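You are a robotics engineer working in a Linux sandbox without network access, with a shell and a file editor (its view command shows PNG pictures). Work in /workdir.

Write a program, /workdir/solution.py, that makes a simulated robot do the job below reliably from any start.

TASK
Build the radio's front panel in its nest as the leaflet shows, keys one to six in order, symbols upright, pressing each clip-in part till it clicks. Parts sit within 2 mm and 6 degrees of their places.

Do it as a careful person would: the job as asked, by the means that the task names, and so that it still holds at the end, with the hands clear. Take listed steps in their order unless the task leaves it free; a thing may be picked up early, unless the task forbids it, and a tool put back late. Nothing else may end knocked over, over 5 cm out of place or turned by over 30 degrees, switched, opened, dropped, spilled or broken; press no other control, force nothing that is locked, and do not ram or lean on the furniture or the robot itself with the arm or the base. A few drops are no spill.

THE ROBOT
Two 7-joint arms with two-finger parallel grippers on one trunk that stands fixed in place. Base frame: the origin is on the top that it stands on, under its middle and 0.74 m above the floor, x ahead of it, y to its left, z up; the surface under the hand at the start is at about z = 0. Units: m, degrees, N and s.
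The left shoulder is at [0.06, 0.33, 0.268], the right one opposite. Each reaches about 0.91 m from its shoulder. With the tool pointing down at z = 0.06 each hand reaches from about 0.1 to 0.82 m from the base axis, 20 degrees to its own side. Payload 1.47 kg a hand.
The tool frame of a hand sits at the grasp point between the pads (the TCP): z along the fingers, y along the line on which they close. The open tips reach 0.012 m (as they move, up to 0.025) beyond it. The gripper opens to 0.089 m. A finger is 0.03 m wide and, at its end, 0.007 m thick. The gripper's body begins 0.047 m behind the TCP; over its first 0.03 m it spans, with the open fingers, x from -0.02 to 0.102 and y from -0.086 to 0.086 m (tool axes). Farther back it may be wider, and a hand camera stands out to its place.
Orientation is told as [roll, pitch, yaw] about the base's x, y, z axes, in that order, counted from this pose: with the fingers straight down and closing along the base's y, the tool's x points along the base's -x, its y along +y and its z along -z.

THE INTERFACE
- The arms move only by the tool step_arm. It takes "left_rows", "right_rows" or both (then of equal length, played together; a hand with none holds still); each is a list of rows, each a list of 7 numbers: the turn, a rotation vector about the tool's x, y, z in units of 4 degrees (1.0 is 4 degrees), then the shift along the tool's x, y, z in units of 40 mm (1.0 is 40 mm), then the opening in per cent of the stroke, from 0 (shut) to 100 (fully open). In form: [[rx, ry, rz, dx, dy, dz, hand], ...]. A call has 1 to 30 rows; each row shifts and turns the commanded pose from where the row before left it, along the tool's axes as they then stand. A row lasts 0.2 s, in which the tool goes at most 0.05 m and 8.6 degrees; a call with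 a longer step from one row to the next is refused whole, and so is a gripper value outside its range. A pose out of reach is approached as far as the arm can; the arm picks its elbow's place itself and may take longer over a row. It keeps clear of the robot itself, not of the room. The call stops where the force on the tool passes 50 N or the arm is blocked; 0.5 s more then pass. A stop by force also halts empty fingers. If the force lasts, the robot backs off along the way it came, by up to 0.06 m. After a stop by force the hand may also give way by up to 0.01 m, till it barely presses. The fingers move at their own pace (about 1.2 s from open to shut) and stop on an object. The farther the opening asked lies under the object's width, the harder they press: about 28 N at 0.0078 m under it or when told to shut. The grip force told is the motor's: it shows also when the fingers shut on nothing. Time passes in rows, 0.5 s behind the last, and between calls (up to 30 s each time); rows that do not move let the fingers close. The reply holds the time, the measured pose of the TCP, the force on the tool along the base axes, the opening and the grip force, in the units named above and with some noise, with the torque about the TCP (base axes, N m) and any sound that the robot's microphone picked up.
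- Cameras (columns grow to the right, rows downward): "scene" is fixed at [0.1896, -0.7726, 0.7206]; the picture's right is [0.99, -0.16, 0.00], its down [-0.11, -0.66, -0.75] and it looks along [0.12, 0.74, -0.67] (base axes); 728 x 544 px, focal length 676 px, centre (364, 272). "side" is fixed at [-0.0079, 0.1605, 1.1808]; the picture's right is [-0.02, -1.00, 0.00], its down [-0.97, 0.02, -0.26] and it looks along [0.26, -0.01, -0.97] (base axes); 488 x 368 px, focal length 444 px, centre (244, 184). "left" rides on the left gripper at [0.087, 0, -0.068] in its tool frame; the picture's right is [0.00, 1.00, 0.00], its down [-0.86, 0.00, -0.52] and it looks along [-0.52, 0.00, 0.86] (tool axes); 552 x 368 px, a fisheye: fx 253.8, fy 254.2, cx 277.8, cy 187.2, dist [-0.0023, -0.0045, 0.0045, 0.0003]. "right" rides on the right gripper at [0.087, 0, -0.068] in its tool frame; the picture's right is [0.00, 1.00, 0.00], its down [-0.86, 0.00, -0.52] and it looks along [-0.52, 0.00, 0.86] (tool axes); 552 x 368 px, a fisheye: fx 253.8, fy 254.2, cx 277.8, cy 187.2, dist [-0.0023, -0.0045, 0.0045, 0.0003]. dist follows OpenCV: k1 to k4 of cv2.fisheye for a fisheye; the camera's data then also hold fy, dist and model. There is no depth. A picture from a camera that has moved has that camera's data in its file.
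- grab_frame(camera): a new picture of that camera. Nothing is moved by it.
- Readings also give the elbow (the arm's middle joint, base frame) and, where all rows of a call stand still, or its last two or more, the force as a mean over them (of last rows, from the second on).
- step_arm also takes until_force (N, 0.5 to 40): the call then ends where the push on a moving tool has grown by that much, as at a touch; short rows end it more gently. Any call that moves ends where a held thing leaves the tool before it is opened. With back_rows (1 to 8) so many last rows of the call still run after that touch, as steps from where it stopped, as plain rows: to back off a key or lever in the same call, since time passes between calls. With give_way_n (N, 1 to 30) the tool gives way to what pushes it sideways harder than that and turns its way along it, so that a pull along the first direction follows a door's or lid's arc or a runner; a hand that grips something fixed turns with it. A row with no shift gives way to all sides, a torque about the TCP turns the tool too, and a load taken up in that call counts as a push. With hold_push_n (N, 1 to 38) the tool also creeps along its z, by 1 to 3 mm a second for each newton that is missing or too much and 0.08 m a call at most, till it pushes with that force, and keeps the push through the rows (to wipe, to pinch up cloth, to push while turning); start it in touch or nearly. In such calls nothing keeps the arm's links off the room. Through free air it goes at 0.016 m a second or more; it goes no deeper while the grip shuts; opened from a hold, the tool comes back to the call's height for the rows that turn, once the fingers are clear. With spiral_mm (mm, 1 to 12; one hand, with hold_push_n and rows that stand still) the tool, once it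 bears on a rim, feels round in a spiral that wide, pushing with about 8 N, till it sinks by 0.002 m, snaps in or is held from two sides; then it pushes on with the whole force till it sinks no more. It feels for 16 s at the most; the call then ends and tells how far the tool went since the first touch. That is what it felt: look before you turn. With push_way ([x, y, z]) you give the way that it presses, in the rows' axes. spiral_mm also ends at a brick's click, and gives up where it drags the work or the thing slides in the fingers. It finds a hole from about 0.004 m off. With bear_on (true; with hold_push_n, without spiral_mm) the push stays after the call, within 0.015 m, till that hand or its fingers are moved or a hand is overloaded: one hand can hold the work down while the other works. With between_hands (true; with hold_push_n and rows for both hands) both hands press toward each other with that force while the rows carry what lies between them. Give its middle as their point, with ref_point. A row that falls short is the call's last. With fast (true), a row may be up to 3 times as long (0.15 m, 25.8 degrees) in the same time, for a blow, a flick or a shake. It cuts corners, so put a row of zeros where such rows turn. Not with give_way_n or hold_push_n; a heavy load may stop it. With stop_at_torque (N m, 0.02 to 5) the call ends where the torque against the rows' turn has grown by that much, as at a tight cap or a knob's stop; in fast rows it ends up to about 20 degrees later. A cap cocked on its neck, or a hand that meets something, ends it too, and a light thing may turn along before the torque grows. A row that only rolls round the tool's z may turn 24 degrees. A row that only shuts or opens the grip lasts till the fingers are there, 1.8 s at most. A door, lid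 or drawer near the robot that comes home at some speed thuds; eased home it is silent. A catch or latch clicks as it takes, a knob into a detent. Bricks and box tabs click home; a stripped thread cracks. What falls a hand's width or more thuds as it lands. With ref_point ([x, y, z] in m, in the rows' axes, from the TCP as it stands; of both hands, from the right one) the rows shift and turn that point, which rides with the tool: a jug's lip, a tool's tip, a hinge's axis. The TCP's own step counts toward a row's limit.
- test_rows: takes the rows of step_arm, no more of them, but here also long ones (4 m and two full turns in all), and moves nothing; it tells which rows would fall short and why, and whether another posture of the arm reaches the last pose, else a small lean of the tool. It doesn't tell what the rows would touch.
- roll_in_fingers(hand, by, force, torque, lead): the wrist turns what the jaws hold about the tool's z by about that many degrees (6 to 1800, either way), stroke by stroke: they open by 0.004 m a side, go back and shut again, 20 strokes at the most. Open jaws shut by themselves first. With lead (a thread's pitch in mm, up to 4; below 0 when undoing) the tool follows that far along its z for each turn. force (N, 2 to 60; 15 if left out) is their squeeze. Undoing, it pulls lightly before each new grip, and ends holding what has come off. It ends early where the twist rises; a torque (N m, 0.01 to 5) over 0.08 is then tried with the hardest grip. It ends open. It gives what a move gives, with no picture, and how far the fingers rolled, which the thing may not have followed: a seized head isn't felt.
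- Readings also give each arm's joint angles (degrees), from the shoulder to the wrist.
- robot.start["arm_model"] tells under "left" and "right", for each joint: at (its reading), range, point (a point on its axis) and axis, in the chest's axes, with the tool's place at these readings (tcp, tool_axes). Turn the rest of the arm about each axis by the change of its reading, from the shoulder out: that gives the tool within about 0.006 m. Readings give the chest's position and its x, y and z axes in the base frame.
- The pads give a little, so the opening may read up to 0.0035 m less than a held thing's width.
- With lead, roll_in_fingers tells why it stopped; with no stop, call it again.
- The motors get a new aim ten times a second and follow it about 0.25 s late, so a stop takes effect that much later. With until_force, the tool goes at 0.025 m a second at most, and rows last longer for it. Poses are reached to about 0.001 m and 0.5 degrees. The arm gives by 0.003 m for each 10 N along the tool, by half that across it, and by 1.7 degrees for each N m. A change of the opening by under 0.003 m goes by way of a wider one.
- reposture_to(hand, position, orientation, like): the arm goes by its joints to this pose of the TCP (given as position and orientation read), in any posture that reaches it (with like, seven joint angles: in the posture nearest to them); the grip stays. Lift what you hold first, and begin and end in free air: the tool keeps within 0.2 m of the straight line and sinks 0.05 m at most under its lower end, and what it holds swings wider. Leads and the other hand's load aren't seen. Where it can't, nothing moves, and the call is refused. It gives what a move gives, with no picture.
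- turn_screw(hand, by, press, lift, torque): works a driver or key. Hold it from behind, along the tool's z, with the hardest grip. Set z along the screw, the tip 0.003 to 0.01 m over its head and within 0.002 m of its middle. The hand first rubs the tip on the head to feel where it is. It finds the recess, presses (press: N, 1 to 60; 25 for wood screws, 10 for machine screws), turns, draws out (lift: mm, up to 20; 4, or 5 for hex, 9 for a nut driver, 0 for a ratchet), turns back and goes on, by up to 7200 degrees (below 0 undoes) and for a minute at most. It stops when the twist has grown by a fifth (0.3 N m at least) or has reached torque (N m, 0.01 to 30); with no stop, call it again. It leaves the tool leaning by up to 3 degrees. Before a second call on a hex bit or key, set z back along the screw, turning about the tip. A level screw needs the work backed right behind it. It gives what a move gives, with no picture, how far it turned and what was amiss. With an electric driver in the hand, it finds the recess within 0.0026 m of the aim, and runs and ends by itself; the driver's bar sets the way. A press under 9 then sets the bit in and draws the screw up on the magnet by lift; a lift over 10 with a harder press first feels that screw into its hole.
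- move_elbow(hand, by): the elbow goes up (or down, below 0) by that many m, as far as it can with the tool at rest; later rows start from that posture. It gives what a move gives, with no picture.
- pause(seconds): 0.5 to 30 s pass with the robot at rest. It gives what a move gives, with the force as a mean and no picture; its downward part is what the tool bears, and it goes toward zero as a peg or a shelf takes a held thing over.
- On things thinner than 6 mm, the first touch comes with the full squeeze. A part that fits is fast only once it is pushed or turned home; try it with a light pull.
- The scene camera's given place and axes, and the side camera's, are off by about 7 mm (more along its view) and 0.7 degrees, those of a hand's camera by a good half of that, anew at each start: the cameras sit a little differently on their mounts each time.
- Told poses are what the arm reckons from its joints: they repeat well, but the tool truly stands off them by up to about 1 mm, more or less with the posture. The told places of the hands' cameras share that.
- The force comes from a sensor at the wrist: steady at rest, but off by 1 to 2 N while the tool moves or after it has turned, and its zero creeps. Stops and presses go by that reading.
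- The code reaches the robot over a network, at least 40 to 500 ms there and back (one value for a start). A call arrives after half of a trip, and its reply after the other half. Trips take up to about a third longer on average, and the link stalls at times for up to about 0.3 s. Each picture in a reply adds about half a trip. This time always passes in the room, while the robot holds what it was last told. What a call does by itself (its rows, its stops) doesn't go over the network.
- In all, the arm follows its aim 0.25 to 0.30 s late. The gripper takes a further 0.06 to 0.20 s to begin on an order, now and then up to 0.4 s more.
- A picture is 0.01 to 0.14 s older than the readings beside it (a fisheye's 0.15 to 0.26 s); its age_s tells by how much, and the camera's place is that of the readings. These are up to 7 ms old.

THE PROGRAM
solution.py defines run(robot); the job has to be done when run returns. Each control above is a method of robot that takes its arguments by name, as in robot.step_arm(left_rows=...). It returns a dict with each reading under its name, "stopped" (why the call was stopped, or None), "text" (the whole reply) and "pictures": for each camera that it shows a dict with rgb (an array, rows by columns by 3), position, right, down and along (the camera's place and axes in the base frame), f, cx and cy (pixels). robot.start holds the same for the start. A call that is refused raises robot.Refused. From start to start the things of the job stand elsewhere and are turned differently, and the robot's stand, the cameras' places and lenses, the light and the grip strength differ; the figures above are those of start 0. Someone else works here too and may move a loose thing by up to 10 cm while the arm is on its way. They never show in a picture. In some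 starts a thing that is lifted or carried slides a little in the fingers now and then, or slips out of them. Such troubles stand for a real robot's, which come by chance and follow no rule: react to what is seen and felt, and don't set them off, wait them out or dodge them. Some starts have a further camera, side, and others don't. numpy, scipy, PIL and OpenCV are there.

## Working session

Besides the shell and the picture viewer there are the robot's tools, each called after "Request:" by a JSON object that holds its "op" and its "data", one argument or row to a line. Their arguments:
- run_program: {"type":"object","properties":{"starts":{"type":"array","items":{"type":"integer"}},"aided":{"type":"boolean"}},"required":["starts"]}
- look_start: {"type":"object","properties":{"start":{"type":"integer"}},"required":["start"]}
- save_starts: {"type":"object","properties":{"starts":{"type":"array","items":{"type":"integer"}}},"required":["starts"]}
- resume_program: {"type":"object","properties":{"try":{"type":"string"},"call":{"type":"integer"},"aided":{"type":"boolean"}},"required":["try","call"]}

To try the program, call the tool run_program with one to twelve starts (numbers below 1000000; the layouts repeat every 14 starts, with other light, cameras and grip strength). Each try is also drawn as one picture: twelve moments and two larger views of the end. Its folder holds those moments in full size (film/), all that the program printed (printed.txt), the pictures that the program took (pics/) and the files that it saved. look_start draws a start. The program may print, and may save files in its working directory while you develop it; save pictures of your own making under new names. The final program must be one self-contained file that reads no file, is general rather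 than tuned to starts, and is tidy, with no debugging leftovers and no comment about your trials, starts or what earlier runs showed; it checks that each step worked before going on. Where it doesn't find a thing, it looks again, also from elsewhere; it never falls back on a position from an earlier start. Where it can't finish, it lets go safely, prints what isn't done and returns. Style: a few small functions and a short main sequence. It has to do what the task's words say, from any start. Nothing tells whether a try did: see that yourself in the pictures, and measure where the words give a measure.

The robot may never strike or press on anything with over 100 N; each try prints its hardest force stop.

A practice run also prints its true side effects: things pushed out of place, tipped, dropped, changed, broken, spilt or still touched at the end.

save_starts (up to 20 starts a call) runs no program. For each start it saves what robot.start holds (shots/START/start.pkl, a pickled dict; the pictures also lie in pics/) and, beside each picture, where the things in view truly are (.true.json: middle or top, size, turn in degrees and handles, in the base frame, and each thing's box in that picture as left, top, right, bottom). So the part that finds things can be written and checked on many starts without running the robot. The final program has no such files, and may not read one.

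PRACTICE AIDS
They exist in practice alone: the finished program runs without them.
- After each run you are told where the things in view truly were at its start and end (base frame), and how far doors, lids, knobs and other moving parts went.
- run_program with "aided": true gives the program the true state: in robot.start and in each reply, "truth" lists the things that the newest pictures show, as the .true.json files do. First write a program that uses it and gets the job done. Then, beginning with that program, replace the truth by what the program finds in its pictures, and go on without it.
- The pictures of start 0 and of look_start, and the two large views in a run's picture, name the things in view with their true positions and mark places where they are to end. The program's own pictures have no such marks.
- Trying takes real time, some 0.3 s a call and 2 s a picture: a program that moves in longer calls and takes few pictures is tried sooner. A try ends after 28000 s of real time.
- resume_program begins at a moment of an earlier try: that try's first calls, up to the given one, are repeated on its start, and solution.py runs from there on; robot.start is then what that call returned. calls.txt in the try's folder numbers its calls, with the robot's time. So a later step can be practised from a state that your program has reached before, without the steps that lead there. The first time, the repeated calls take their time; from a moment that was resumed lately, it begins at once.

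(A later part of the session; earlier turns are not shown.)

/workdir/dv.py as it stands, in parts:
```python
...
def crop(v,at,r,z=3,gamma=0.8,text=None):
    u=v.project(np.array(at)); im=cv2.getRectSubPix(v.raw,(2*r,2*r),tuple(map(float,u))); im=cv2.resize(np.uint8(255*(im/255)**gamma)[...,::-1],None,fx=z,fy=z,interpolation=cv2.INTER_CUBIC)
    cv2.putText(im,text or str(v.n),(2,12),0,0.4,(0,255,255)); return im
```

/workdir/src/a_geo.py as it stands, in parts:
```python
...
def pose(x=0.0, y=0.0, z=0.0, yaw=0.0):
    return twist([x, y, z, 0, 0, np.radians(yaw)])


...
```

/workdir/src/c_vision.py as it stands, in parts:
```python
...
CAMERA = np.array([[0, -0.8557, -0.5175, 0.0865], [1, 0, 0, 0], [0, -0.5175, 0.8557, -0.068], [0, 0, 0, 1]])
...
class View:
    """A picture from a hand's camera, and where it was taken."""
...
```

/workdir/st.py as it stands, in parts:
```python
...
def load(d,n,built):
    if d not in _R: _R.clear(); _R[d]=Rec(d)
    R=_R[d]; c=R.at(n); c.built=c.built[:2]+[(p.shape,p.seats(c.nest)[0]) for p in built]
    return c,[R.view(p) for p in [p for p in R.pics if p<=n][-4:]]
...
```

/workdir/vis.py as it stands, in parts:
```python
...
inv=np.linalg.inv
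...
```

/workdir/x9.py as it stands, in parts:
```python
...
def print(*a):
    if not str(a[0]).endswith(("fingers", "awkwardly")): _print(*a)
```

View /workdir/runs/034_start283/film.png

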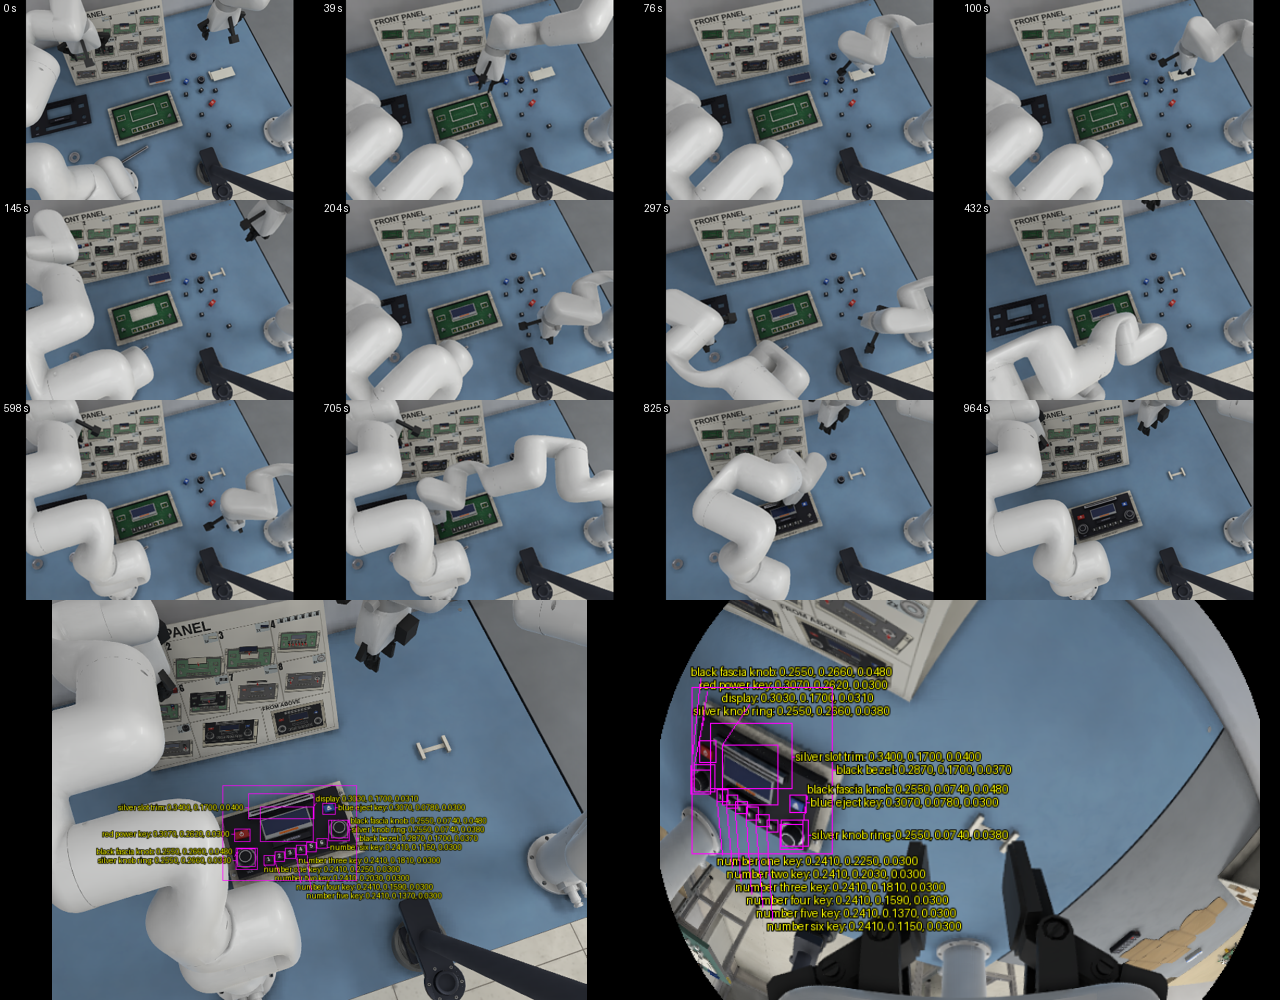

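Request:
{"op": "run_program", "data": {
  "starts": [287,288,289,290,291,292,293]
}}

```text
start 287: the program ran to its end; ended at 858 s after 448 calls; force stops 0; side effects: none; picture: runs/035_start287/film.png
truly, at the start (base frame, m): white light guide middle [0.387, -0.118, 0.008], turned -98.0 degrees; silver knob ring middle [0.21, 0.479, 0.004], turned -124.0 degrees; silver knob ring middle [0.301, 0.542, 0.004], turned -37.0 degrees; display middle [0.521, -0.084, 0.007], turned -4.0 degrees; number one key middle [0.181, -0.048, 0.01], turned -151.0 degrees; number two key middle [0.351, -0.015, 0.01], turned -73.0 degrees; number three key middle [0.432, -0.009, 0.01], turned -48.0 degrees; number four key middle [0.166, 0.046, 0.01], turned -96.0 degrees; number five key middle [0.152, -0.108, 0.01], turned -81.0 degrees; number six key middle [0.441, 0.031, 0.01], turned -58.0 degrees; red power key middle [0.231, -0.23, 0.01], turned -131.0 degrees; blue eject key middle [0.207, -0.148, 0.01], turned -23.0 degrees; black bezel middle [0.473, 0.49, 0.009], turned 5.0 degrees; silver slot trim middle [0.062, 0.483, 0.006], turned -80.0 degrees; black fascia knob middle [0.117, -0.019, 0.01], turned 96.0 degrees; black fascia knob middle [0.321, -0.288, 0.01], turned 62.0 degrees
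truly, at the end (base frame, m): white light guide middle [0.303, 0.17, 0.022], turned -90.0 degrees; silver knob ring middle [0.255, 0.074, 0.038], turned 87.0 degrees; silver knob ring middle [0.255, 0.266, 0.038], turned -33.0 degrees; display middle [0.303, 0.17, 0.031], turned -90.0 degrees; number one key middle [0.241, 0.225, 0.03], turned -90.0 degrees; number two key middle [0.241, 0.203, 0.03], turned -89.0 degrees; number three key middle [0.241, 0.181, 0.03], turned -89.0 degrees; number four key middle [0.241, 0.159, 0.03], turned -90.0 degrees; number five key middle [0.241, 0.137, 0.03], turned -90.0 degrees; number six key middle [0.241, 0.115, 0.03], turned -90.0 degrees; red power key middle [0.307, 0.262, 0.03], turned -90.0 degrees; blue eject key middle [0.307, 0.078, 0.03], turned -90.0 degrees; black bezel middle [0.287, 0.17, 0.037], turned -90.0 degrees; silver slot trim middle [0.34, 0.17, 0.04], turned -90.0 degrees; black fascia knob middle [0.255, 0.266, 0.048], turned 93.0 degrees; black fascia knob middle [0.255, 0.074, 0.048], turned 116.0 degrees
display: it lies awkwardly
bezel: it is not in the fingers
The front panel is built.

start 288: the program ran to its end; ended at 1079 s after 540 calls; force stops 0; side effects: none; picture: runs/035_start288/film.png
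truly, at the start (base frame, m): white light guide middle [0.637, -0.375, 0.012], turned -57.0 degrees; silver knob ring middle [-0.173, 0.023, 0.004], turned 67.0 degrees; silver knob ring middle [0.026, -0.097, 0.004], turned 27.0 degrees; display middle [0.239, -0.369, 0.007], turned 30.0 degrees; number one key middle [0.327, -0.376, 0.01], turned -15.0 degrees; number two key middle [0.488, -0.231, 0.01], turned -47.0 degrees; number three key middle [0.416, -0.372, 0.01], turned -51.0 degrees; number four key middle [0.442, -0.294, 0.01], turned -7.0 degrees; number five key middle [0.465, -0.261, 0.01], turned -126.0 degrees; number six key middle [0.523, -0.35, 0.01], turned -69.0 degrees; red power key middle [0.602, -0.435, 0.01], turned -115.0 degrees; blue eject key middle [0.544, -0.312, 0.01], turned 140.0 degrees; black bezel middle [0.154, 0.129, 0.009], turned -37.0 degrees; silver slot trim middle [0.368, -0.084, 0.006], turned -25.0 degrees; black fascia knob middle [0.343, -0.518, 0.01], turned -27.0 degrees; black fascia knob middle [0.402, -0.451, 0.01], turned 173.0 degrees
truly, at the end (base frame, m): white light guide middle [0.306, -0.16, 0.022], turned -45.0 degrees; silver knob ring middle [-0.173, 0.023, 0.004], turned 67.0 degrees; silver knob ring middle [0.026, -0.097, 0.004], turned 27.0 degrees; display middle [0.306, -0.16, 0.031], turned -45.0 degrees; number one key middle [0.223, -0.165, 0.03], turned -45.0 degrees; number two key middle [0.239, -0.181, 0.03], turned -45.0 degrees; number three key middle [0.255, -0.197, 0.03], turned -45.0 degrees; number four key middle [0.27, -0.212, 0.03], turned -45.0 degrees; number five key middle [0.286, -0.228, 0.03], turned -45.0 degrees; number six key middle [0.301, -0.243, 0.03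], turned -45.0 degrees; red power key middle [0.244, -0.093, 0.03], turned -45.0 degrees; blue eject key middle [0.374, -0.223, 0.03], turned -45.0 degrees; black bezel middle [0.295, -0.172, 0.037], turned -45.0 degrees; silver slot trim middle [0.398, -0.048, 0.005], turned -42.0 degrees; black fascia knob middle [0.343, -0.518, 0.01], turned -27.0 degrees; black fascia knob middle [0.402, -0.451, 0.01], turned 173.0 degrees
slot trim: it is not in the fingers
slot trim: it is hemmed in
slot trim: no hand can get there
slot trim: it is hemmed in
slot trim: no hand can get there
slot trim: it is hemmed in
slot trim: no hand can get there
slot trim: it is hemmed in
slot trim: no hand can get there
slot trim: it is hemmed in
slot trim: no hand can get there
slot trim: it is hemmed in
Stopped, as the slot trim could not be fitted.  Not done: slot trim, left ring, right ring, left knob, right knob.

start 289: the program ran to its end; ended at 928 s after 465 calls; force stops 0; side effects: none; picture: runs/035_start289/film.png
truly, at the start (base frame, m): white light guide middle [0.481, -0.195, 0.002], turned -110.0 degrees; silver knob ring middle [0.179, 0.341, 0.004], turned -157.0 degrees; silver knob ring middle [0.243, 0.425, 0.004], turned 20.0 degrees; display middle [0.131, -0.014, 0.007], turned 89.0 degrees; number one key middle [0.226, -0.095, 0.01], turned -93.0 degrees; number two key middle [0.436, 0.079, 0.01], turned -70.0 degrees; number three key middle [0.295, -0.008, 0.01], turned -76.0 degrees; number four key middle [0.241, -0.025, 0.01], turned -64.0 degrees; number five key middle [0.275, -0.125, 0.01], turned -106.0 degrees; number six key middle [0.401, -0.093, 0.01], turned -62.0 degrees; red power key middle [0.332, -0.194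, 0.01], turned -165.0 degrees; blue eject key middle [0.442, -0.087, 0.01], turned -68.0 degrees; black bezel middle [0.435, 0.588, 0.009], turned -174.0 degrees; silver slot trim middle [0.426, 0.248, 0.006], turned 114.0 degrees; black fascia knob middle [0.127, -0.139, 0.01], turned -123.0 degrees; black fascia knob middle [0.392, -0.042, 0.01], turned -166.0 degrees
truly, at the end (base frame, m): white light guide middle [0.303, 0.17, 0.022], turned -90.0 degrees; silver knob ring middle [0.255, 0.074, 0.038], turned -139.0 degrees; silver knob ring middle [0.255, 0.266, 0.038], turned -14.0 degrees; display middle [0.303, 0.17, 0.031], turned -90.0 degrees; number one key middle [0.241, 0.225, 0.03], turned -90.0 degrees; number two key middle [0.241, 0.203, 0.03], turned -90.0 degrees; number three key middle [0.241, 0.181, 0.03], turned -90.0 degrees; number four key middle [0.241, 0.159, 0.03], turned -89.0 degrees; number five key middle [0.241, 0.137, 0.03], turned -90.0 degrees; number six key middle [0.241, 0.115, 0.03], turned -90.0 degrees; red power key middle [0.307, 0.262, 0.03], turned -90.0 degrees; blue eject key middle [0.307, 0.078, 0.03], turned -90.0 degrees; black bezel middle [0.287, 0.17, 0.037], turned -90.0 degrees; silver slot trim middle [0.34, 0.17, 0.04], turned 90.0 degrees; black fascia knob middle [0.255, 0.074, 0.048], turned -86.0 degrees; black fascia knob middle [0.255, 0.266, 0.048], turned -158.0 degrees
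display: it lies awkwardly
bezel: it is not in the fingers
bezel: it lies awkwardly
The front panel is built.

start 290: the program ran to its end; ended at 750 s after 361 calls; force stops 0; side effects: none; picture: runs/035_start290/film.png
truly, at the start (base frame, m): white light guide middle [0.364, -0.189, 0.012], turned -90.0 degrees; silver knob ring middle [0.195, 0.613, 0.004], turned 1.0 degrees; silver knob ring middle [0.167, 0.328, 0.004], turned 166.0 degrees; display middle [0.422, -0.01, 0.007], turned -111.0 degrees; number one key middle [0.163, -0.057, 0.01], turned 96.0 degrees; number two key middle [0.415, 0.078, 0.01], turned -93.0 degrees; number three key middle [0.355, -0.019, 0.01], turned -86.0 degrees; number four key middle [0.32, -0.003, 0.01], turned -74.0 degrees; number five key middle [0.21, -0.12, 0.01], turned -138.0 degrees; number six key middle [0.329, -0.085, 0.01], turned -70.0 degrees; red power key middle [0.257, -0.145, 0.01], turned -70.0 degrees; blue eject key middle [0.202, -0.18, 0.01], turned -90.0 degrees; black bezel middle [0.363, 0.444, 0.009], turned -169.0 degrees; silver slot trim middle [0.34, 0.655, 0.006], turned -126.0 degrees; black fascia knob middle [0.502, -0.125, 0.01], turned -22.0 degrees; black fascia knob middle [0.104, 0.015, 0.01], turned 176.0 degrees
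truly, at the end (base frame, m): white light guide middle [0.303, 0.17, 0.022], turned -90.0 degrees; silver knob ring middle [0.255, 0.074, 0.038], turned -106.0 degrees; silver knob ring middle [0.255, 0.266, 0.038], turned 165.0 degrees; display middle [0.303, 0.17, 0.031], turned -90.0 degrees; number one key middle [0.241, 0.225, 0.03], turned -89.0 degrees; number two key middle [0.241, 0.203, 0.03], turned -89.0 degrees; number three key middle [0.241, 0.181, 0.03], turned -90.0 degrees; number four key middle [0.241, 0.159, 0.03], turned -90.0 degrees; number five key middle [0.241, 0.137, 0.03], turned -90.0 degrees; number six key middle [0.241, 0.115, 0.03], turned -89.0 degrees; red power key middle [0.307, 0.262, 0.03], turned -90.0 degrees; blue eject key middle [0.307, 0.078, 0.03], turned -89.0 degrees; black bezel middle [0.287, 0.17, 0.037], turned -90.0 degrees; silver slot trim middle [0.34, 0.17, 0.04], turned 90.0 degrees; black fascia knob middle [0.255, 0.074, 0.048], turned 22.0 degrees; black fascia knob middle [0.255, 0.266, 0.048], turned 175.0 degrees
The front panel is built.

start 291: the program ran to its end; ended at 734 s after 398 calls; force stops 0; side effects: none; picture: runs/035_start291/film.png
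truly, at the start (base frame, m): white light guide middle [0.388, -0.181, 0.012], turned -91.0 degrees; silver knob ring middle [0.253, 0.423, 0.004], turned -168.0 degrees; silver knob ring middle [0.142, 0.567, 0.004], turned -100.0 degrees; display middle [0.408, -0.045, 0.007], turned 84.0 degrees; number one key middle [0.211, -0.067, 0.01], turned -82.0 degrees; number two key middle [0.436, 0.057, 0.01], turned -126.0 degrees; number three key middle [0.256, -0.08, 0.01], turned -83.0 degrees; number four key middle [0.257, -0.026, 0.01], turned -83.0 degrees; number five key middle [0.216, -0.147, 0.01], turned -91.0 degrees; number six key middle [0.346, -0.051, 0.01], turned -71.0 degrees; red power key middle [0.147, -0.138, 0.01], turned -78.0 degrees; blue eject key middle [0.319, -0.163, 0.01], turned -80.0 degrees; black bezel middle [0.533, 0.469, 0.009], turned 55.0 degrees; silver slot trim middle [0.248, 0.571, 0.006], turned 102.0 degrees; black fascia knob middle [0.146, 0.037, 0.01], turned -94.0 degrees; black fascia knob middle [0.158, -0.086, 0.01], turned -113.0 degrees
truly, at the end (base frame, m): white light guide middle [0.303, 0.17, 0.022], turned -90.0 degrees; silver knob ring middle [0.255, 0.266, 0.038], turned 120.0 degrees; silver knob ring middle [0.255, 0.074, 0.038], turned 152.0 degrees; display middle [0.303, 0.17, 0.031], turned -90.0 degrees; number one key middle [0.241, 0.225, 0.03], turned -89.0 degrees; number two key middle [0.241, 0.203, 0.03], turned -90.0 degrees; number three key middle [0.241, 0.181, 0.03], turned -90.0 degrees; number four key middle [0.241, 0.159, 0.03], turned -90.0 degrees; number five key middle [0.241, 0.137, 0.03], turned -90.0 degrees; number six key middle [0.241, 0.115, 0.03], turned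 -89.0 degrees; red power key middle [0.307, 0.262, 0.03], turned -90.0 degrees; blue eject key middle [0.307, 0.078, 0.03], turned -90.0 degrees; black bezel middle [0.287, 0.17, 0.037], turned -90.0 degrees; silver slot trim middle [0.34, 0.17, 0.04], turned 90.0 degrees; black fascia knob middle [0.255, 0.266, 0.048], turned -114.0 degrees; black fascia knob middle [0.255, 0.074, 0.048], turned -113.0 degrees
bezel: it is not in the fingers
The front panel is built.

start 292: the program ran to its end; ended at 643 s after 363 calls; force stops 0; side effects: none; picture: runs/035_start292/film.png
truly, at the start (base frame, m): white light guide middle [0.376, -0.184, 0.012], turned -94.0 degrees; silver knob ring middle [0.419, 0.208, 0.004], turned -74.0 degrees; silver knob ring middle [0.221, 0.623, 0.004], turned -122.0 degrees; display middle [0.115, 0.205, 0.007], turned -122.0 degrees; number one key middle [0.375, -0.027, 0.01], turned -73.0 degrees; number two key middle [0.423, 0.046, 0.01], turned -113.0 degrees; number three key middle [0.223, -0.138, 0.01], turned 62.0 degrees; number four key middle [0.161, 0.082, 0.01], turned -66.0 degrees; number five key middle [0.369, -0.094, 0.01], turned -107.0 degrees; number six key middle [0.309, -0.117, 0.01], turned -64.0 degrees; red power key middle [0.295, -0.165, 0.01], turned -77.0 degrees; blue eject key middle [0.209, -0.085, 0.01], turned 107.0 degrees; black bezel middle [0.393, 0.472, 0.009], turned -92.0 degrees; silver slot trim middle [0.19, 0.431, 0.006], turned 11.0 degrees; black fascia knob middle [0.417, -0.076, 0.01], turned -120.0 degrees; black fascia knob middle [0.156, -0.143, 0.01], turned -125.0 degrees
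truly, at the end (base frame, m): white light guide middle [0.303, 0.17, 0.022], turned -90.0 degrees; silver knob ring middle [0.255, 0.266, 0.038], turned -78.0 degrees; silver knob ring middle [0.255, 0.074, 0.038], turned 146.0 degrees; display middle [0.303, 0.17, 0.031], turned -90.0 degrees; number one key middle [0.241, 0.225, 0.03], turned -90.0 degrees; number two key middle [0.241, 0.203, 0.03], turned -90.0 degrees; number three key middle [0.241, 0.181, 0.03], turned -90.0 degrees; number four key middle [0.241, 0.159, 0.03], turned -90.0 degrees; number five key middle [0.241, 0.137, 0.03], turned -90.0 degrees; number six key middle [0.241, 0.115, 0.03], turned -90.0 degrees; red power key middle [0.307, 0.262, 0.03], turned -89.0 degrees; blue eject key middle [0.307, 0.078, 0.03], turned -90.0 degrees; black bezel middle [0.287, 0.17, 0.037], turned -90.0 degrees; silver slot trim middle [0.34, 0.17, 0.04], turned -90.0 degrees; black fascia knob middle [0.255, 0.074, 0.048], turned -96.0 degrees; black fascia knob middle [0.255, 0.266, 0.048], turned -91.0 degrees
The front panel is built.

start 293: the program ran to its end; ended at 959 s after 417 calls; force stops 0; side effects: none; picture: runs/035_start293/film.png
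truly, at the start (base frame, m): white light guide middle [0.624, -0.362, 0.012], turned -55.0 degrees; silver knob ring middle [-0.069, -0.06, 0.004], turned -172.0 degrees; silver knob ring middle [-0.046, 0.225, 0.004], turned 177.0 degrees; display middle [0.414, -0.093, 0.007], turned 163.0 degrees; number one key middle [0.389, -0.403, 0.01], turned -44.0 degrees; number two key middle [0.512, -0.253, 0.01], turned -58.0 degrees; number three key middle [0.447, -0.307, 0.01], turned -16.0 degrees; number four key middle [0.411, -0.321, 0.01], turned -15.0 degrees; number five key middle [0.394, -0.478, 0.01], turned -155.0 degrees; number six key middle [0.372, -0.345, 0.01], turned -21.0 degrees; red power key middle [0.495, -0.387, 0.01], turned -15.0 degrees; blue eject key middle [0.534, -0.32, 0.01], turned -38.0 degrees; black bezel middle [0.13, 0.096, 0.009], turned 150.0 degrees; silver slot trim middle [-0.037, -0.155, 0.006], turned 17.0 degrees; black fascia knob middle [0.569, -0.488, 0.01], turned -12.0 degrees; black fascia knob middle [0.608, -0.255, 0.01], turned -52.0 degrees
truly, at the end (base frame, m): white light guide middle [0.306, -0.16, 0.022], turned -45.0 degrees; silver knob ring middle [0.34, -0.262, 0.038], turned 37.0 degrees; silver knob ring middle [0.204, -0.126, 0.038], turned 84.0 degrees; display middle [0.306, -0.16, 0.031], turned -45.0 degrees; number one key middle [0.223, -0.165, 0.03], turned -45.0 degrees; number two key middle [0.239, -0.181, 0.03], turned -45.0 degrees; number three key middle [0.255, -0.197, 0.03], turned -45.0 degrees; number four key middle [0.27, -0.212, 0.03], turned -45.0 degrees; number five key middle [0.286, -0.228, 0.03], turned -45.0 degrees; number six key middle [0.301, -0.243, 0.03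], turned -45.0 degrees; red power key middle [0.244, -0.093, 0.03], turned -45.0 degrees; blue eject key middle [0.374, -0.223, 0.03], turned -45.0 degrees; black bezel middle [0.295, -0.172, 0.037], turned -45.0 degrees; silver slot trim middle [0.332, -0.134, 0.04], turned 135.0 degrees; black fascia knob middle [0.34, -0.262, 0.048], turned -7.0 degrees; black fascia knob middle [0.204, -0.127, 0.048], turned -21.0 degrees
light guide: it has been moved
right ring: no hand can get there
The front panel is built.
```

```bash
cd /workdir && grep -n "left the tool\|thud" runs/035_start288/calls.txt | cut -c1-200 | head -5; sed -n '296,345p' runs/035_start288/calls.txt | cut -c1-110 | grep -v "pause\|grab" | head -30; ls runs/035_start288/pics/*.png | wc -l
```

```text
298 563.3 s reposture_to
299 564.4 s step_arm
302 567.5 s step_arm
303 570.0 s step_arm
304 571.3 s step_arm
305 573.2 s step_arm
306 574.6 s reposture_to
307 575.9 s step_arm
308 578.5 s reposture_to
311 582.5 s reposture_to
314 587.0 s reposture_to
317 592.0 s reposture_to
320 602.4 s reposture_to
323 607.5 s reposture_to
326 614.4 s reposture_to
329 619.0 s reposture_to
332 623.1 s reposture_to
335 630.6 s reposture_to
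336 632.0 s step_arm
337 635.3 s step_arm
338 638.1 s step_arm
339 640.9 s step_arm
340 642.8 s step_arm
341 645.6 s reposture_to
344 651.9 s reposture_to
119
```

View /workdir/runs/035_start288/film.png

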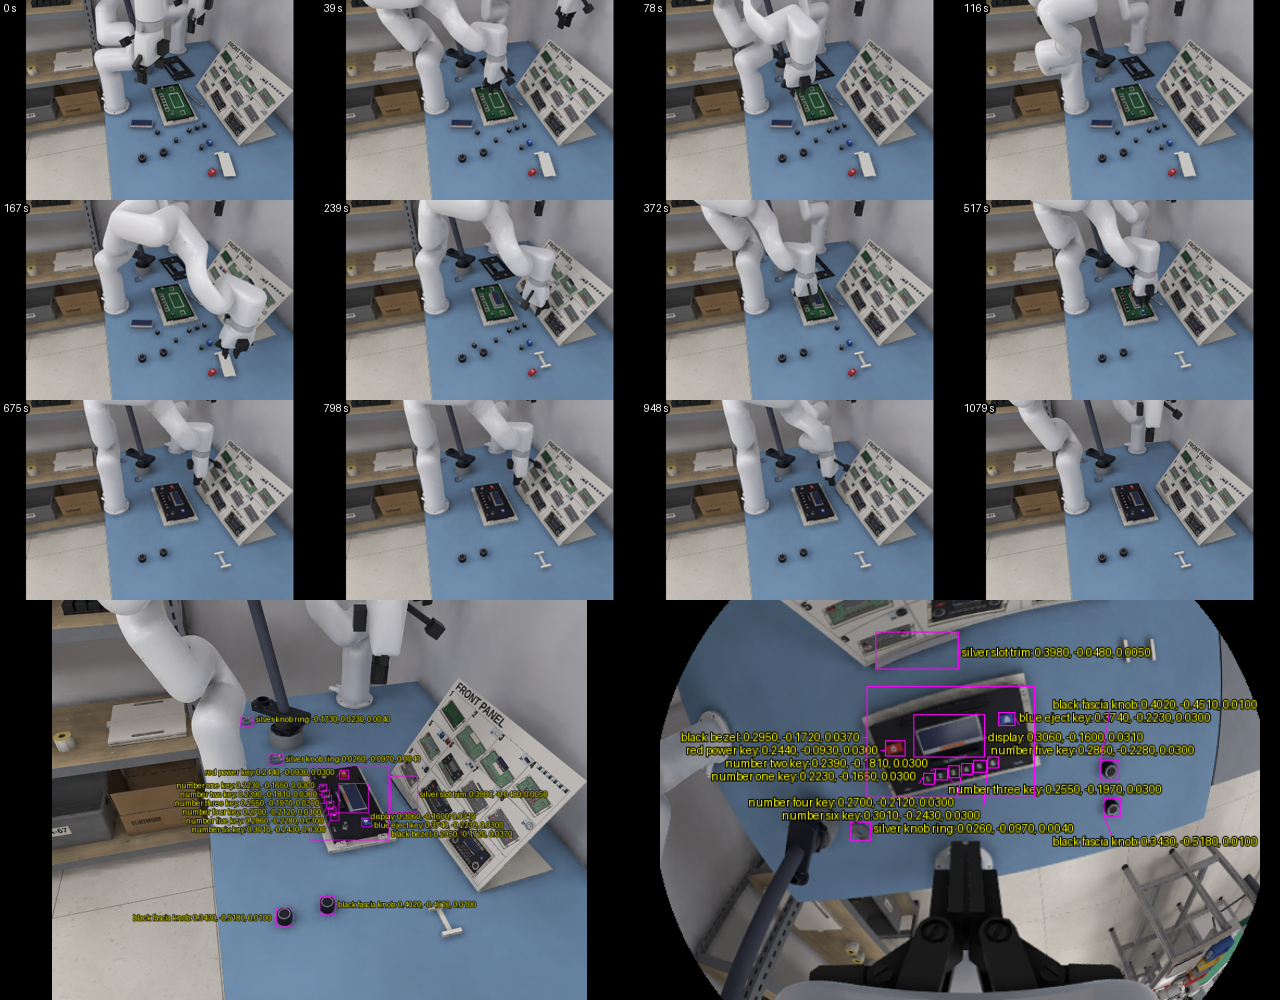

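```bash
cd /workdir && cat mk.sh; cat x8.py | head -20; grep -h " leaflet <\|calibrate" runs/031_start260/notes.txt; python3 - <<'E'
from dv import *
fs=sorted(glob.glob('runs/035_start288/pics/*.png')); ims=[]
for f in fs:
    n=int(os.path.basename(f).split('_')[0])
    j=json.load(open(f[:-4]+'.json'))
    if 'dist' not in j: continue
    j['rgb']=cv2.imread(f)[...,::-1].copy()
    C=pose(*j['position']); C[:3,:3]=np.transpose([j['right'],j['down'],j['along']])
    v=View(j,C@inv(CAMERA),CAMERA,0.02,np.zeros((0,4))); v.n=n; ims.append(v)
print([v.n for v in ims][55:72])
cv2.imwrite('v/a.png',np.vstack([np.hstack([crop(v,(0.398,-0.048,0.005),100,1.6) for v in ims[k:k+4]]) for k in (-15,-6)]))
E
```

```text
#!/bin/sh
cd /workdir; cat src/[a-h]_*.py src/z_dev.py "$@" > solution.py
def dev_main(robot):
    cell = Cell(robot); set_up(cell)
    T, v = find(cell, PARTS[1]); drag(cell, PARTS[1], T); cell.setbacks = 2; print(search_nest(cell, PARTS[2])); print(study(cell, PARTS[1], T))
35s #18 calibrate left <295.5 -172.0 0.0 | 0.0 0.0 -44.9> [-3.37 -4.38 -4.27 -6.91 14.91 -3.89] 0.762
58s #31 calibrate right <294.8 -172.0 0.0 | 0.0 0.0 -44.9> [ 2.06 -2.1  -0.09  0.72 -6.9  -5.74] 0.828
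66s #34 leaflet <121.8 178.0 0.0 | 60.0 0.0 4.5> 0.875
[365, 368, 372, 375, 378, 381, 391, 394, 397, 400, 403, 407, 410, 413, 416, 419, 422]
```

View /workdir/v/a.png

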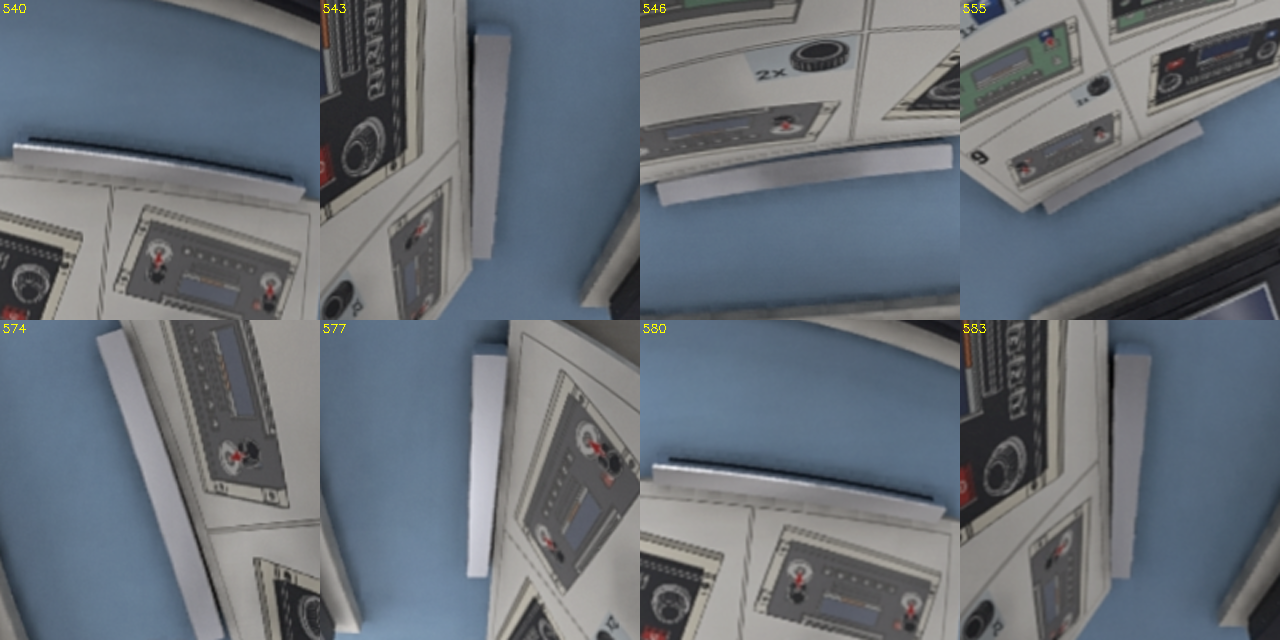

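```bash
cd /workdir && md5sum solution.py sol_v2.txt && wc -l src/*.py && ls runs | tail -5 && grep -n "def " src/f_*.py src/h_*.py src/g_*.py
```

```text
f6cc186f28af50a4cb368451d2c8a791  solution.py
f6cc186f28af50a4cb368451d2c8a791  sol_v2.txt
   78 src/a_geo.py
  179 src/b_shapes.py
  285 src/c_vision.py
  108 src/d_kin.py
  202 src/e_arm.py
  168 src/f_cell.py
  194 src/g_find.py
  356 src/h_job.py
   77 src/z_dev.py
 1647 total
035_start289
035_start290
035_start291
035_start292
035_start293
src/f_cell.py:20:    def __init__(self, nest, scene, stand):
src/f_cell.py:28:    def distance(self, place):
src/f_cell.py:31:    def add(self, view, scene):
src/f_cell.py:39:    def forget(self, place, radius):
src/f_cell.py:43:    def dismiss(self, place):
src/f_cell.py:47:    def hints(self, shape, poses):
src/f_cell.py:60:    def clearings(self, radius):
src/f_cell.py:68:    def way_out(self, place, radius, scene):
src/f_cell.py:75:    def blank(self):
src/f_cell.py:86:    def __init__(self, robot):
src/f_cell.py:97:    def retries(self):
src/f_cell.py:102:    def doubt(self):
src/f_cell.py:106:    def furnish(self, nest, leaflet=None):
src/f_cell.py:119:    def reach(self, tools, below, costs, opening, arms):
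src/f_cell.py:137:    def approach(self, ways, tools):
src/f_cell.py:149:    def look(self, target, distance, toward=(0, 0, 1), arms=None):
src/f_cell.py:163:    def review(self, place, radius):
src/h_job.py:16:def holds(part, T):
src/h_job.py:39:def levelled(part, T):
src/h_job.py:47:def footprint(width, doubt, behind):
src/h_job.py:53:def bite(part, hold):
src/h_job.py:59:def roomy_holds(cell, view, part, T):
src/h_job.py:74:def seatings(cell, arm, part, hold):
src/h_job.py:81:def lifted(tool, height):
src/h_job.py:86:def hover(cell, part, T, choices, height):
src/h_job.py:100:def pick(cell, part, T, choices):
src/h_job.py:126:def drag(cell, part, T):
src/h_job.py:143:def let_go(arm, opening):
src/h_job.py:151:def hand_over(cell, giver, part, hold):
src/h_job.py:153:    def room(choice):
src/h_job.py:184:def put_down(cell, arm, part, hold):
src/h_job.py:186:    def resting(pitch):
src/h_job.py:210:def press_home(arm, home, clicks):
src/h_job.py:219:def lower(arm, part, home):
src/h_job.py:235:def seat(cell, arm, part, hold):
src/h_job.py:249:def tamp(cell, part):
src/h_job.py:275:def set_up(cell):
src/h_job.py:285:def nearly_home(cell, part, T):
src/h_job.py:292:def attempt(cell, part):
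src/h_job.py:314:def fit(cell, part):
src/h_job.py:329:def secure(cell, fitted):
src/h_job.py:331:    def all_fast():
src/h_job.py:343:def run(robot):
src/g_find.py:6:def spot_nest(view):
src/g_find.py:19:def find_nest(cell):
src/g_find.py:32:def survey(cell, frame, distance):
src/g_find.py:37:def calibrate(cell, arm):
src/g_find.py:39:    def nest(x):
src/g_find.py:58:def find_leaflet(cell):
src/g_find.py:70:def glance(cell, view, part, at):
src/g_find.py:77:def locate(cell, view, part, T):
src/g_find.py:84:def read_key(view, part, T):
src/g_find.py:91:def best_guess(cell, part, visited):
src/g_find.py:109:def study(cell, part, rough):
src/g_find.py:111:    def judged(T):
src/g_find.py:135:def search_nest(cell, part):
src/g_find.py:148:def close_view(cell, part, at):
src/g_find.py:152:def inspect(cell, part, view, at, promise):
src/g_find.py:170:def find(cell, part):
```

```bash
cd /workdir && cat src/f_*.py
```

```text
# ---------------------------------------------------------------- the workplace

CARRY = 0.072  # height of a carried part's underside
CLEAR = 0.1    # height of the TCP with the fingers clear of the work
STRAY = 0.12   # how far around its place a part is looked for afresh when it is gone
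# Boxes that the arms keep out of, as two corners in the nest's frame.
FURNITURE = [((-2, -2, -1), (2, 2, 0)), ((-2, 0.43, -1), (2, 2, 2)), ((-2, -2, -1), (-0.82, 2, 2)),
             ((-2, -2, -1), (-0.58, -0.12, 2)), ((0.62, -2, -1), (2, 2, 0.15)),
             ((-0.138, -0.083, -1), (0.138, 0.083, 0.012)), ((-0.138, -0.067, -1), (0.138, 0.067, 0.02))]
OVER_PARTS = [((-2, -2, -1), (2, 2, 0.035)), ((-0.145, -0.085, -1), (0.145, 0.085, 0.065))]
LEAFLET_BOX = ((-0.22, -0.02, -0.16), (0.22, 0.325, 0.008))
ANY_LEAFLET = ((-0.45, -0.02, -0.25), (0.45, 0.33, 0))


class Map:
    """The bench top, pieced together from the best picture of each place."""

    CELL = 0.003

    def __init__(self, nest, scene, stand):
        self.points = patch(nest @ pose(y=0.05, z=0.01), 0.594, self.CELL)[69:-69]
        self.uncovered = (heights(scene, self.points) < 0.01) & (ball_gaps(np.insert(self.points, 3, 0, -1), stand) > 0)
        self.features = np.zeros((*self.points.shape[:2], 4), np.float32)
        self.quality = np.zeros(self.points.shape[:2])
        self.views = np.full(self.points.shape[:2], None)
        self.focus = nest[:3, 3]

    def distance(self, place):
        return norm(self.points[..., :2] - place[:2], axis=-1)

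    def add(self, view, scene):
        offset = view.eye - self.points
        quality = offset[..., 2] ** 3 / norm(offset, axis=-1) ** 4
        better = quality > np.maximum(0.8 * self.quality, 0.55)
        better[better] = view.sees(self.points[better], scene)
        self.features[better] = sample(view.features, view.project(self.points))[better]
        self.quality[better], self.views[better] = quality[better], view

    def forget(self, place, radius):
        near = self.distance(place) < radius
        self.features[near], self.quality[near], self.focus = 0, 0, place

    def dismiss(self, place):
        """Count a place as looked for, even if no picture shows it."""
        self.quality[(self.distance(place) < 0.05) & (self.quality == 0)] = 0.01

    def hints(self, shape, poses):
        """Places that look somewhat like the shape, each with the view that shows it."""
        window = patch(pose(z=0.01), extent(shape) + MARGIN, self.CELL)
        rim = len(window) // 2
        seen, known = np.pad(self.features, ((rim,), (rim,), (0,))), np.pad(self.quality > 0.1, rim)
        scores = np.max([likeness(seen, known, shape, T, window, np.array([0, 0, 9.0])) for T in poses], 0)
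        scores *= self.quality > 0.1
        for _ in range(10):
            best = np.unravel_index(scores.argmax(), scores.shape)
            if scores[best] > 0.5:
                yield self.points[best], self.views[best]
            scores[self.distance(self.points[best]) < extent(shape) + 0.012] = 0

    def clearings(self, radius):
        """Places near the middle with about this much bare bench around them, and how poor each one is."""
        bare = np.uint8((self.quality > 0.1) & (cv2.blur(self.features[..., 0], (3, 3)) < 0.4))
        lack = np.maximum(radius - self.CELL * cv2.distanceTransform(np.pad(bare, 1), cv2.DIST_L2, 5)[1:-1:12, 1:-1:12], 0)
        lack = lack + 0.05 * self.distance(self.points.mean((0, 1)))[::12, ::12]
        best = np.argsort(lack, axis=None)[:40]
        return self.points[::12, ::12].reshape(-1, 3)[best], lack.flat[best]

    def way_out(self, place, radius, scene):
        """The direction that leads away from loose things around a place, and from what rises over it in the scene."""
        weights = np.exp(-(self.distance(place) / radius) ** 2)
        near = weights > 0.02
        crowd = np.maximum(self.features[near, 0], heights(scene, self.points[near]) > place[2] + 0.003)
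        return heading((crowd * weights[near]) @ (place - self.points[near]))

    def blank(self):
        """How much around the place that is most worth a look is unseen, from 0 to 1, and that place."""
        unseen = np.float32(self.uncovered & (self.quality == 0))
        worth = cv2.GaussianBlur(unseen, (0, 0), 30, borderType=cv2.BORDER_CONSTANT) * cv2.erode(unseen, np.ones((5, 5)))
        best = np.unravel_index((worth / (0.15 + self.distance(self.focus))).argmax(), worth.shape)
        return worth[best], self.points[best]


class Cell:
    """The robot at its bench, and what it knows of it."""

    def __init__(self, robot):
        self.robot, self.state, self.sounds = robot, robot.start, ""
        self.arms = [Arm(self, side) for side in ("left", "right")]
        self.stand = np.vstack([np.array(TRUNK_BALLS) * MM, *(arm.chain.column for arm in self.arms)])
        self.random = np.random.default_rng(0)
        # Of the part in work: failed attempts, whether it may be lying on the nest, and whether it may have tumbled.
        self.setbacks, self.mislaid, self.fallen = 0, False, False
        self.sightings, self.bumps = [], []  # where parts were found, and grasps in which the fingers met something
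        self.nest, self.map, self.scene, self.built, self.solids, self.airspace = None, None, [], [], [], []

    @property
    def retries(self):
        """How often the part in work has been found before where it is now."""
        return sum(norm(place - self.sightings[-1]) < 0.008 for place in self.sightings[-1 - self.setbacks:-1])

    @property
    def doubt(self):
        """How much wider to reach, every other time, for a part that lies on the nest, where it is hard to make out."""
        return 0.016 if self.mislaid and self.setbacks % 2 == 0 else 0

    def furnish(self, nest, leaflet=None):
        """Set out what stands on the bench.  A leaflet that has not been seen may be anywhere behind the nest."""
        self.nest, self.scene, self.built = nest, [(NEST_OUTLINE, nest)], [(NEST, nest)]
        self.solids = [(nest, *box) for box in FURNITURE]
        if leaflet is None:
            self.solids.append((nest @ pose(y=0.15) @ LEAFLET_LEAN, *ANY_LEAFLET))
        else:
            self.solids.append((leaflet, *LEAFLET_BOX))
            self.scene.append((LEAFLET_OUTLINE, leaflet))
            self.built.append((LEAFLET_OUTLINE, leaflet))
        self.airspace = self.solids + [(nest, *box) for box in OVER_PARTS]
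        self.map = Map(nest, self.scene, self.stand)

    def reach(self, tools, below, costs, opening, arms):
        """Ways to bring a hand to one of the tool poses and on to its pose below, the cheapest first: (arm, index, postures)."""
        ways, hand = [], hand_balls(opening)
        for arm, swivel in itertools.product(arms, (0, -30, 30)):
            above, reached = arm.chain.solve(tools, arm.chain.guess(tools, swivel))
            there, lowered = arm.chain.solve(below, above)
            high, low = arm.chain.balls(above, hand), arm.chain.balls(there, hand)
            spare_high, spare_low = arm.clearance(high, self.airspace), arm.clearance(low, self.solids)
            cost = (costs + seconds(arm.joints, above) + abs(swivel) / 15 + self.random.uniform(0, 0.5, len(tools))
                    + 4 * ramp(np.minimum(spare_high[:, 0], spare_low[:, 0]), 0.035, 0)
                    + sum(8 * (abs(above - q)[:, :4].max(1) < 15) for q in arm.barred)
                    + 30 * ramp(ball_gaps(high, arm.other.chain.column[-1]).min(1), 0.13, 0.05)
                    + 2 * ramp(spare_low[:, -1], 0.015, 0) + 3 * ramp(there[:, 3], 60, 30)
                    + 3 * (ball_gaps(low, arm.other.balls()).min(1) < 0.03))
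            free = reached & lowered & (spare_high.min(1) > 0) & (spare_low.min(1) > 0)
            ways += [(cost[i], arm, i, np.array([above[i], there[i]])) for i in np.flatnonzero(free)]
        return [way[1:] for way in sorted(ways, key=lambda way: way[0])]

    def approach(self, ways, tools):
        """Take the first of the ways that proves to be open.  Gives its arm and index."""
        tried = []
        fresh = (way for way in ways if all(abs(way[2][0] - q).max() > 15 for q in tried))
        for arm, index, postures in itertools.islice(fresh, 8):
            with suppress(NoWay):
                arm.go(postures, tools[index])
                return arm, index
            tried.append(postures[0])
            arm.barred.append(postures[0])
        raise NoWay

    def look(self, target, distance, toward=(0, 0, 1), arms=None):
        """Take a picture of a point from about this distance and direction, and add it to the map."""
        choices = grid(range(0, 360, 20), (0, 16, 32, -16, -28), (1, 1.3, 1.8))
        sight = np.array([-0.276, 0, 0.961])  # from the camera past the fingers, in the tool frame
        tools = np.array([pose(*target, yaw) @ turn(pitch=pitch) @ DOWN @ pose(*-CAMERA[:3, 3] - far * distance * sight)
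                          for yaw, pitch, far in choices])
        astray = np.degrees(np.arccos(np.clip(-tools[:, :3, :3] @ sight @ toward / norm(toward), -1, 1)))
        costs = (astray / 10) ** 2 + abs(choices[:, 1]) / 16 + 10 * (choices[:, 2] - 1)
        arms = arms or self.arms
        arm, _ = self.approach(self.reach(tools, tools, costs, max(arm.gap for arm in arms), arms), tools)
        view = arm.picture()
        self.map.add(view, self.scene)
        return view

    def review(self, place, radius):
        """Forget what lay around a place, and look at it afresh."""
        self.map.forget(place, radius)
        self.look(place, 0.18 + radius)
```

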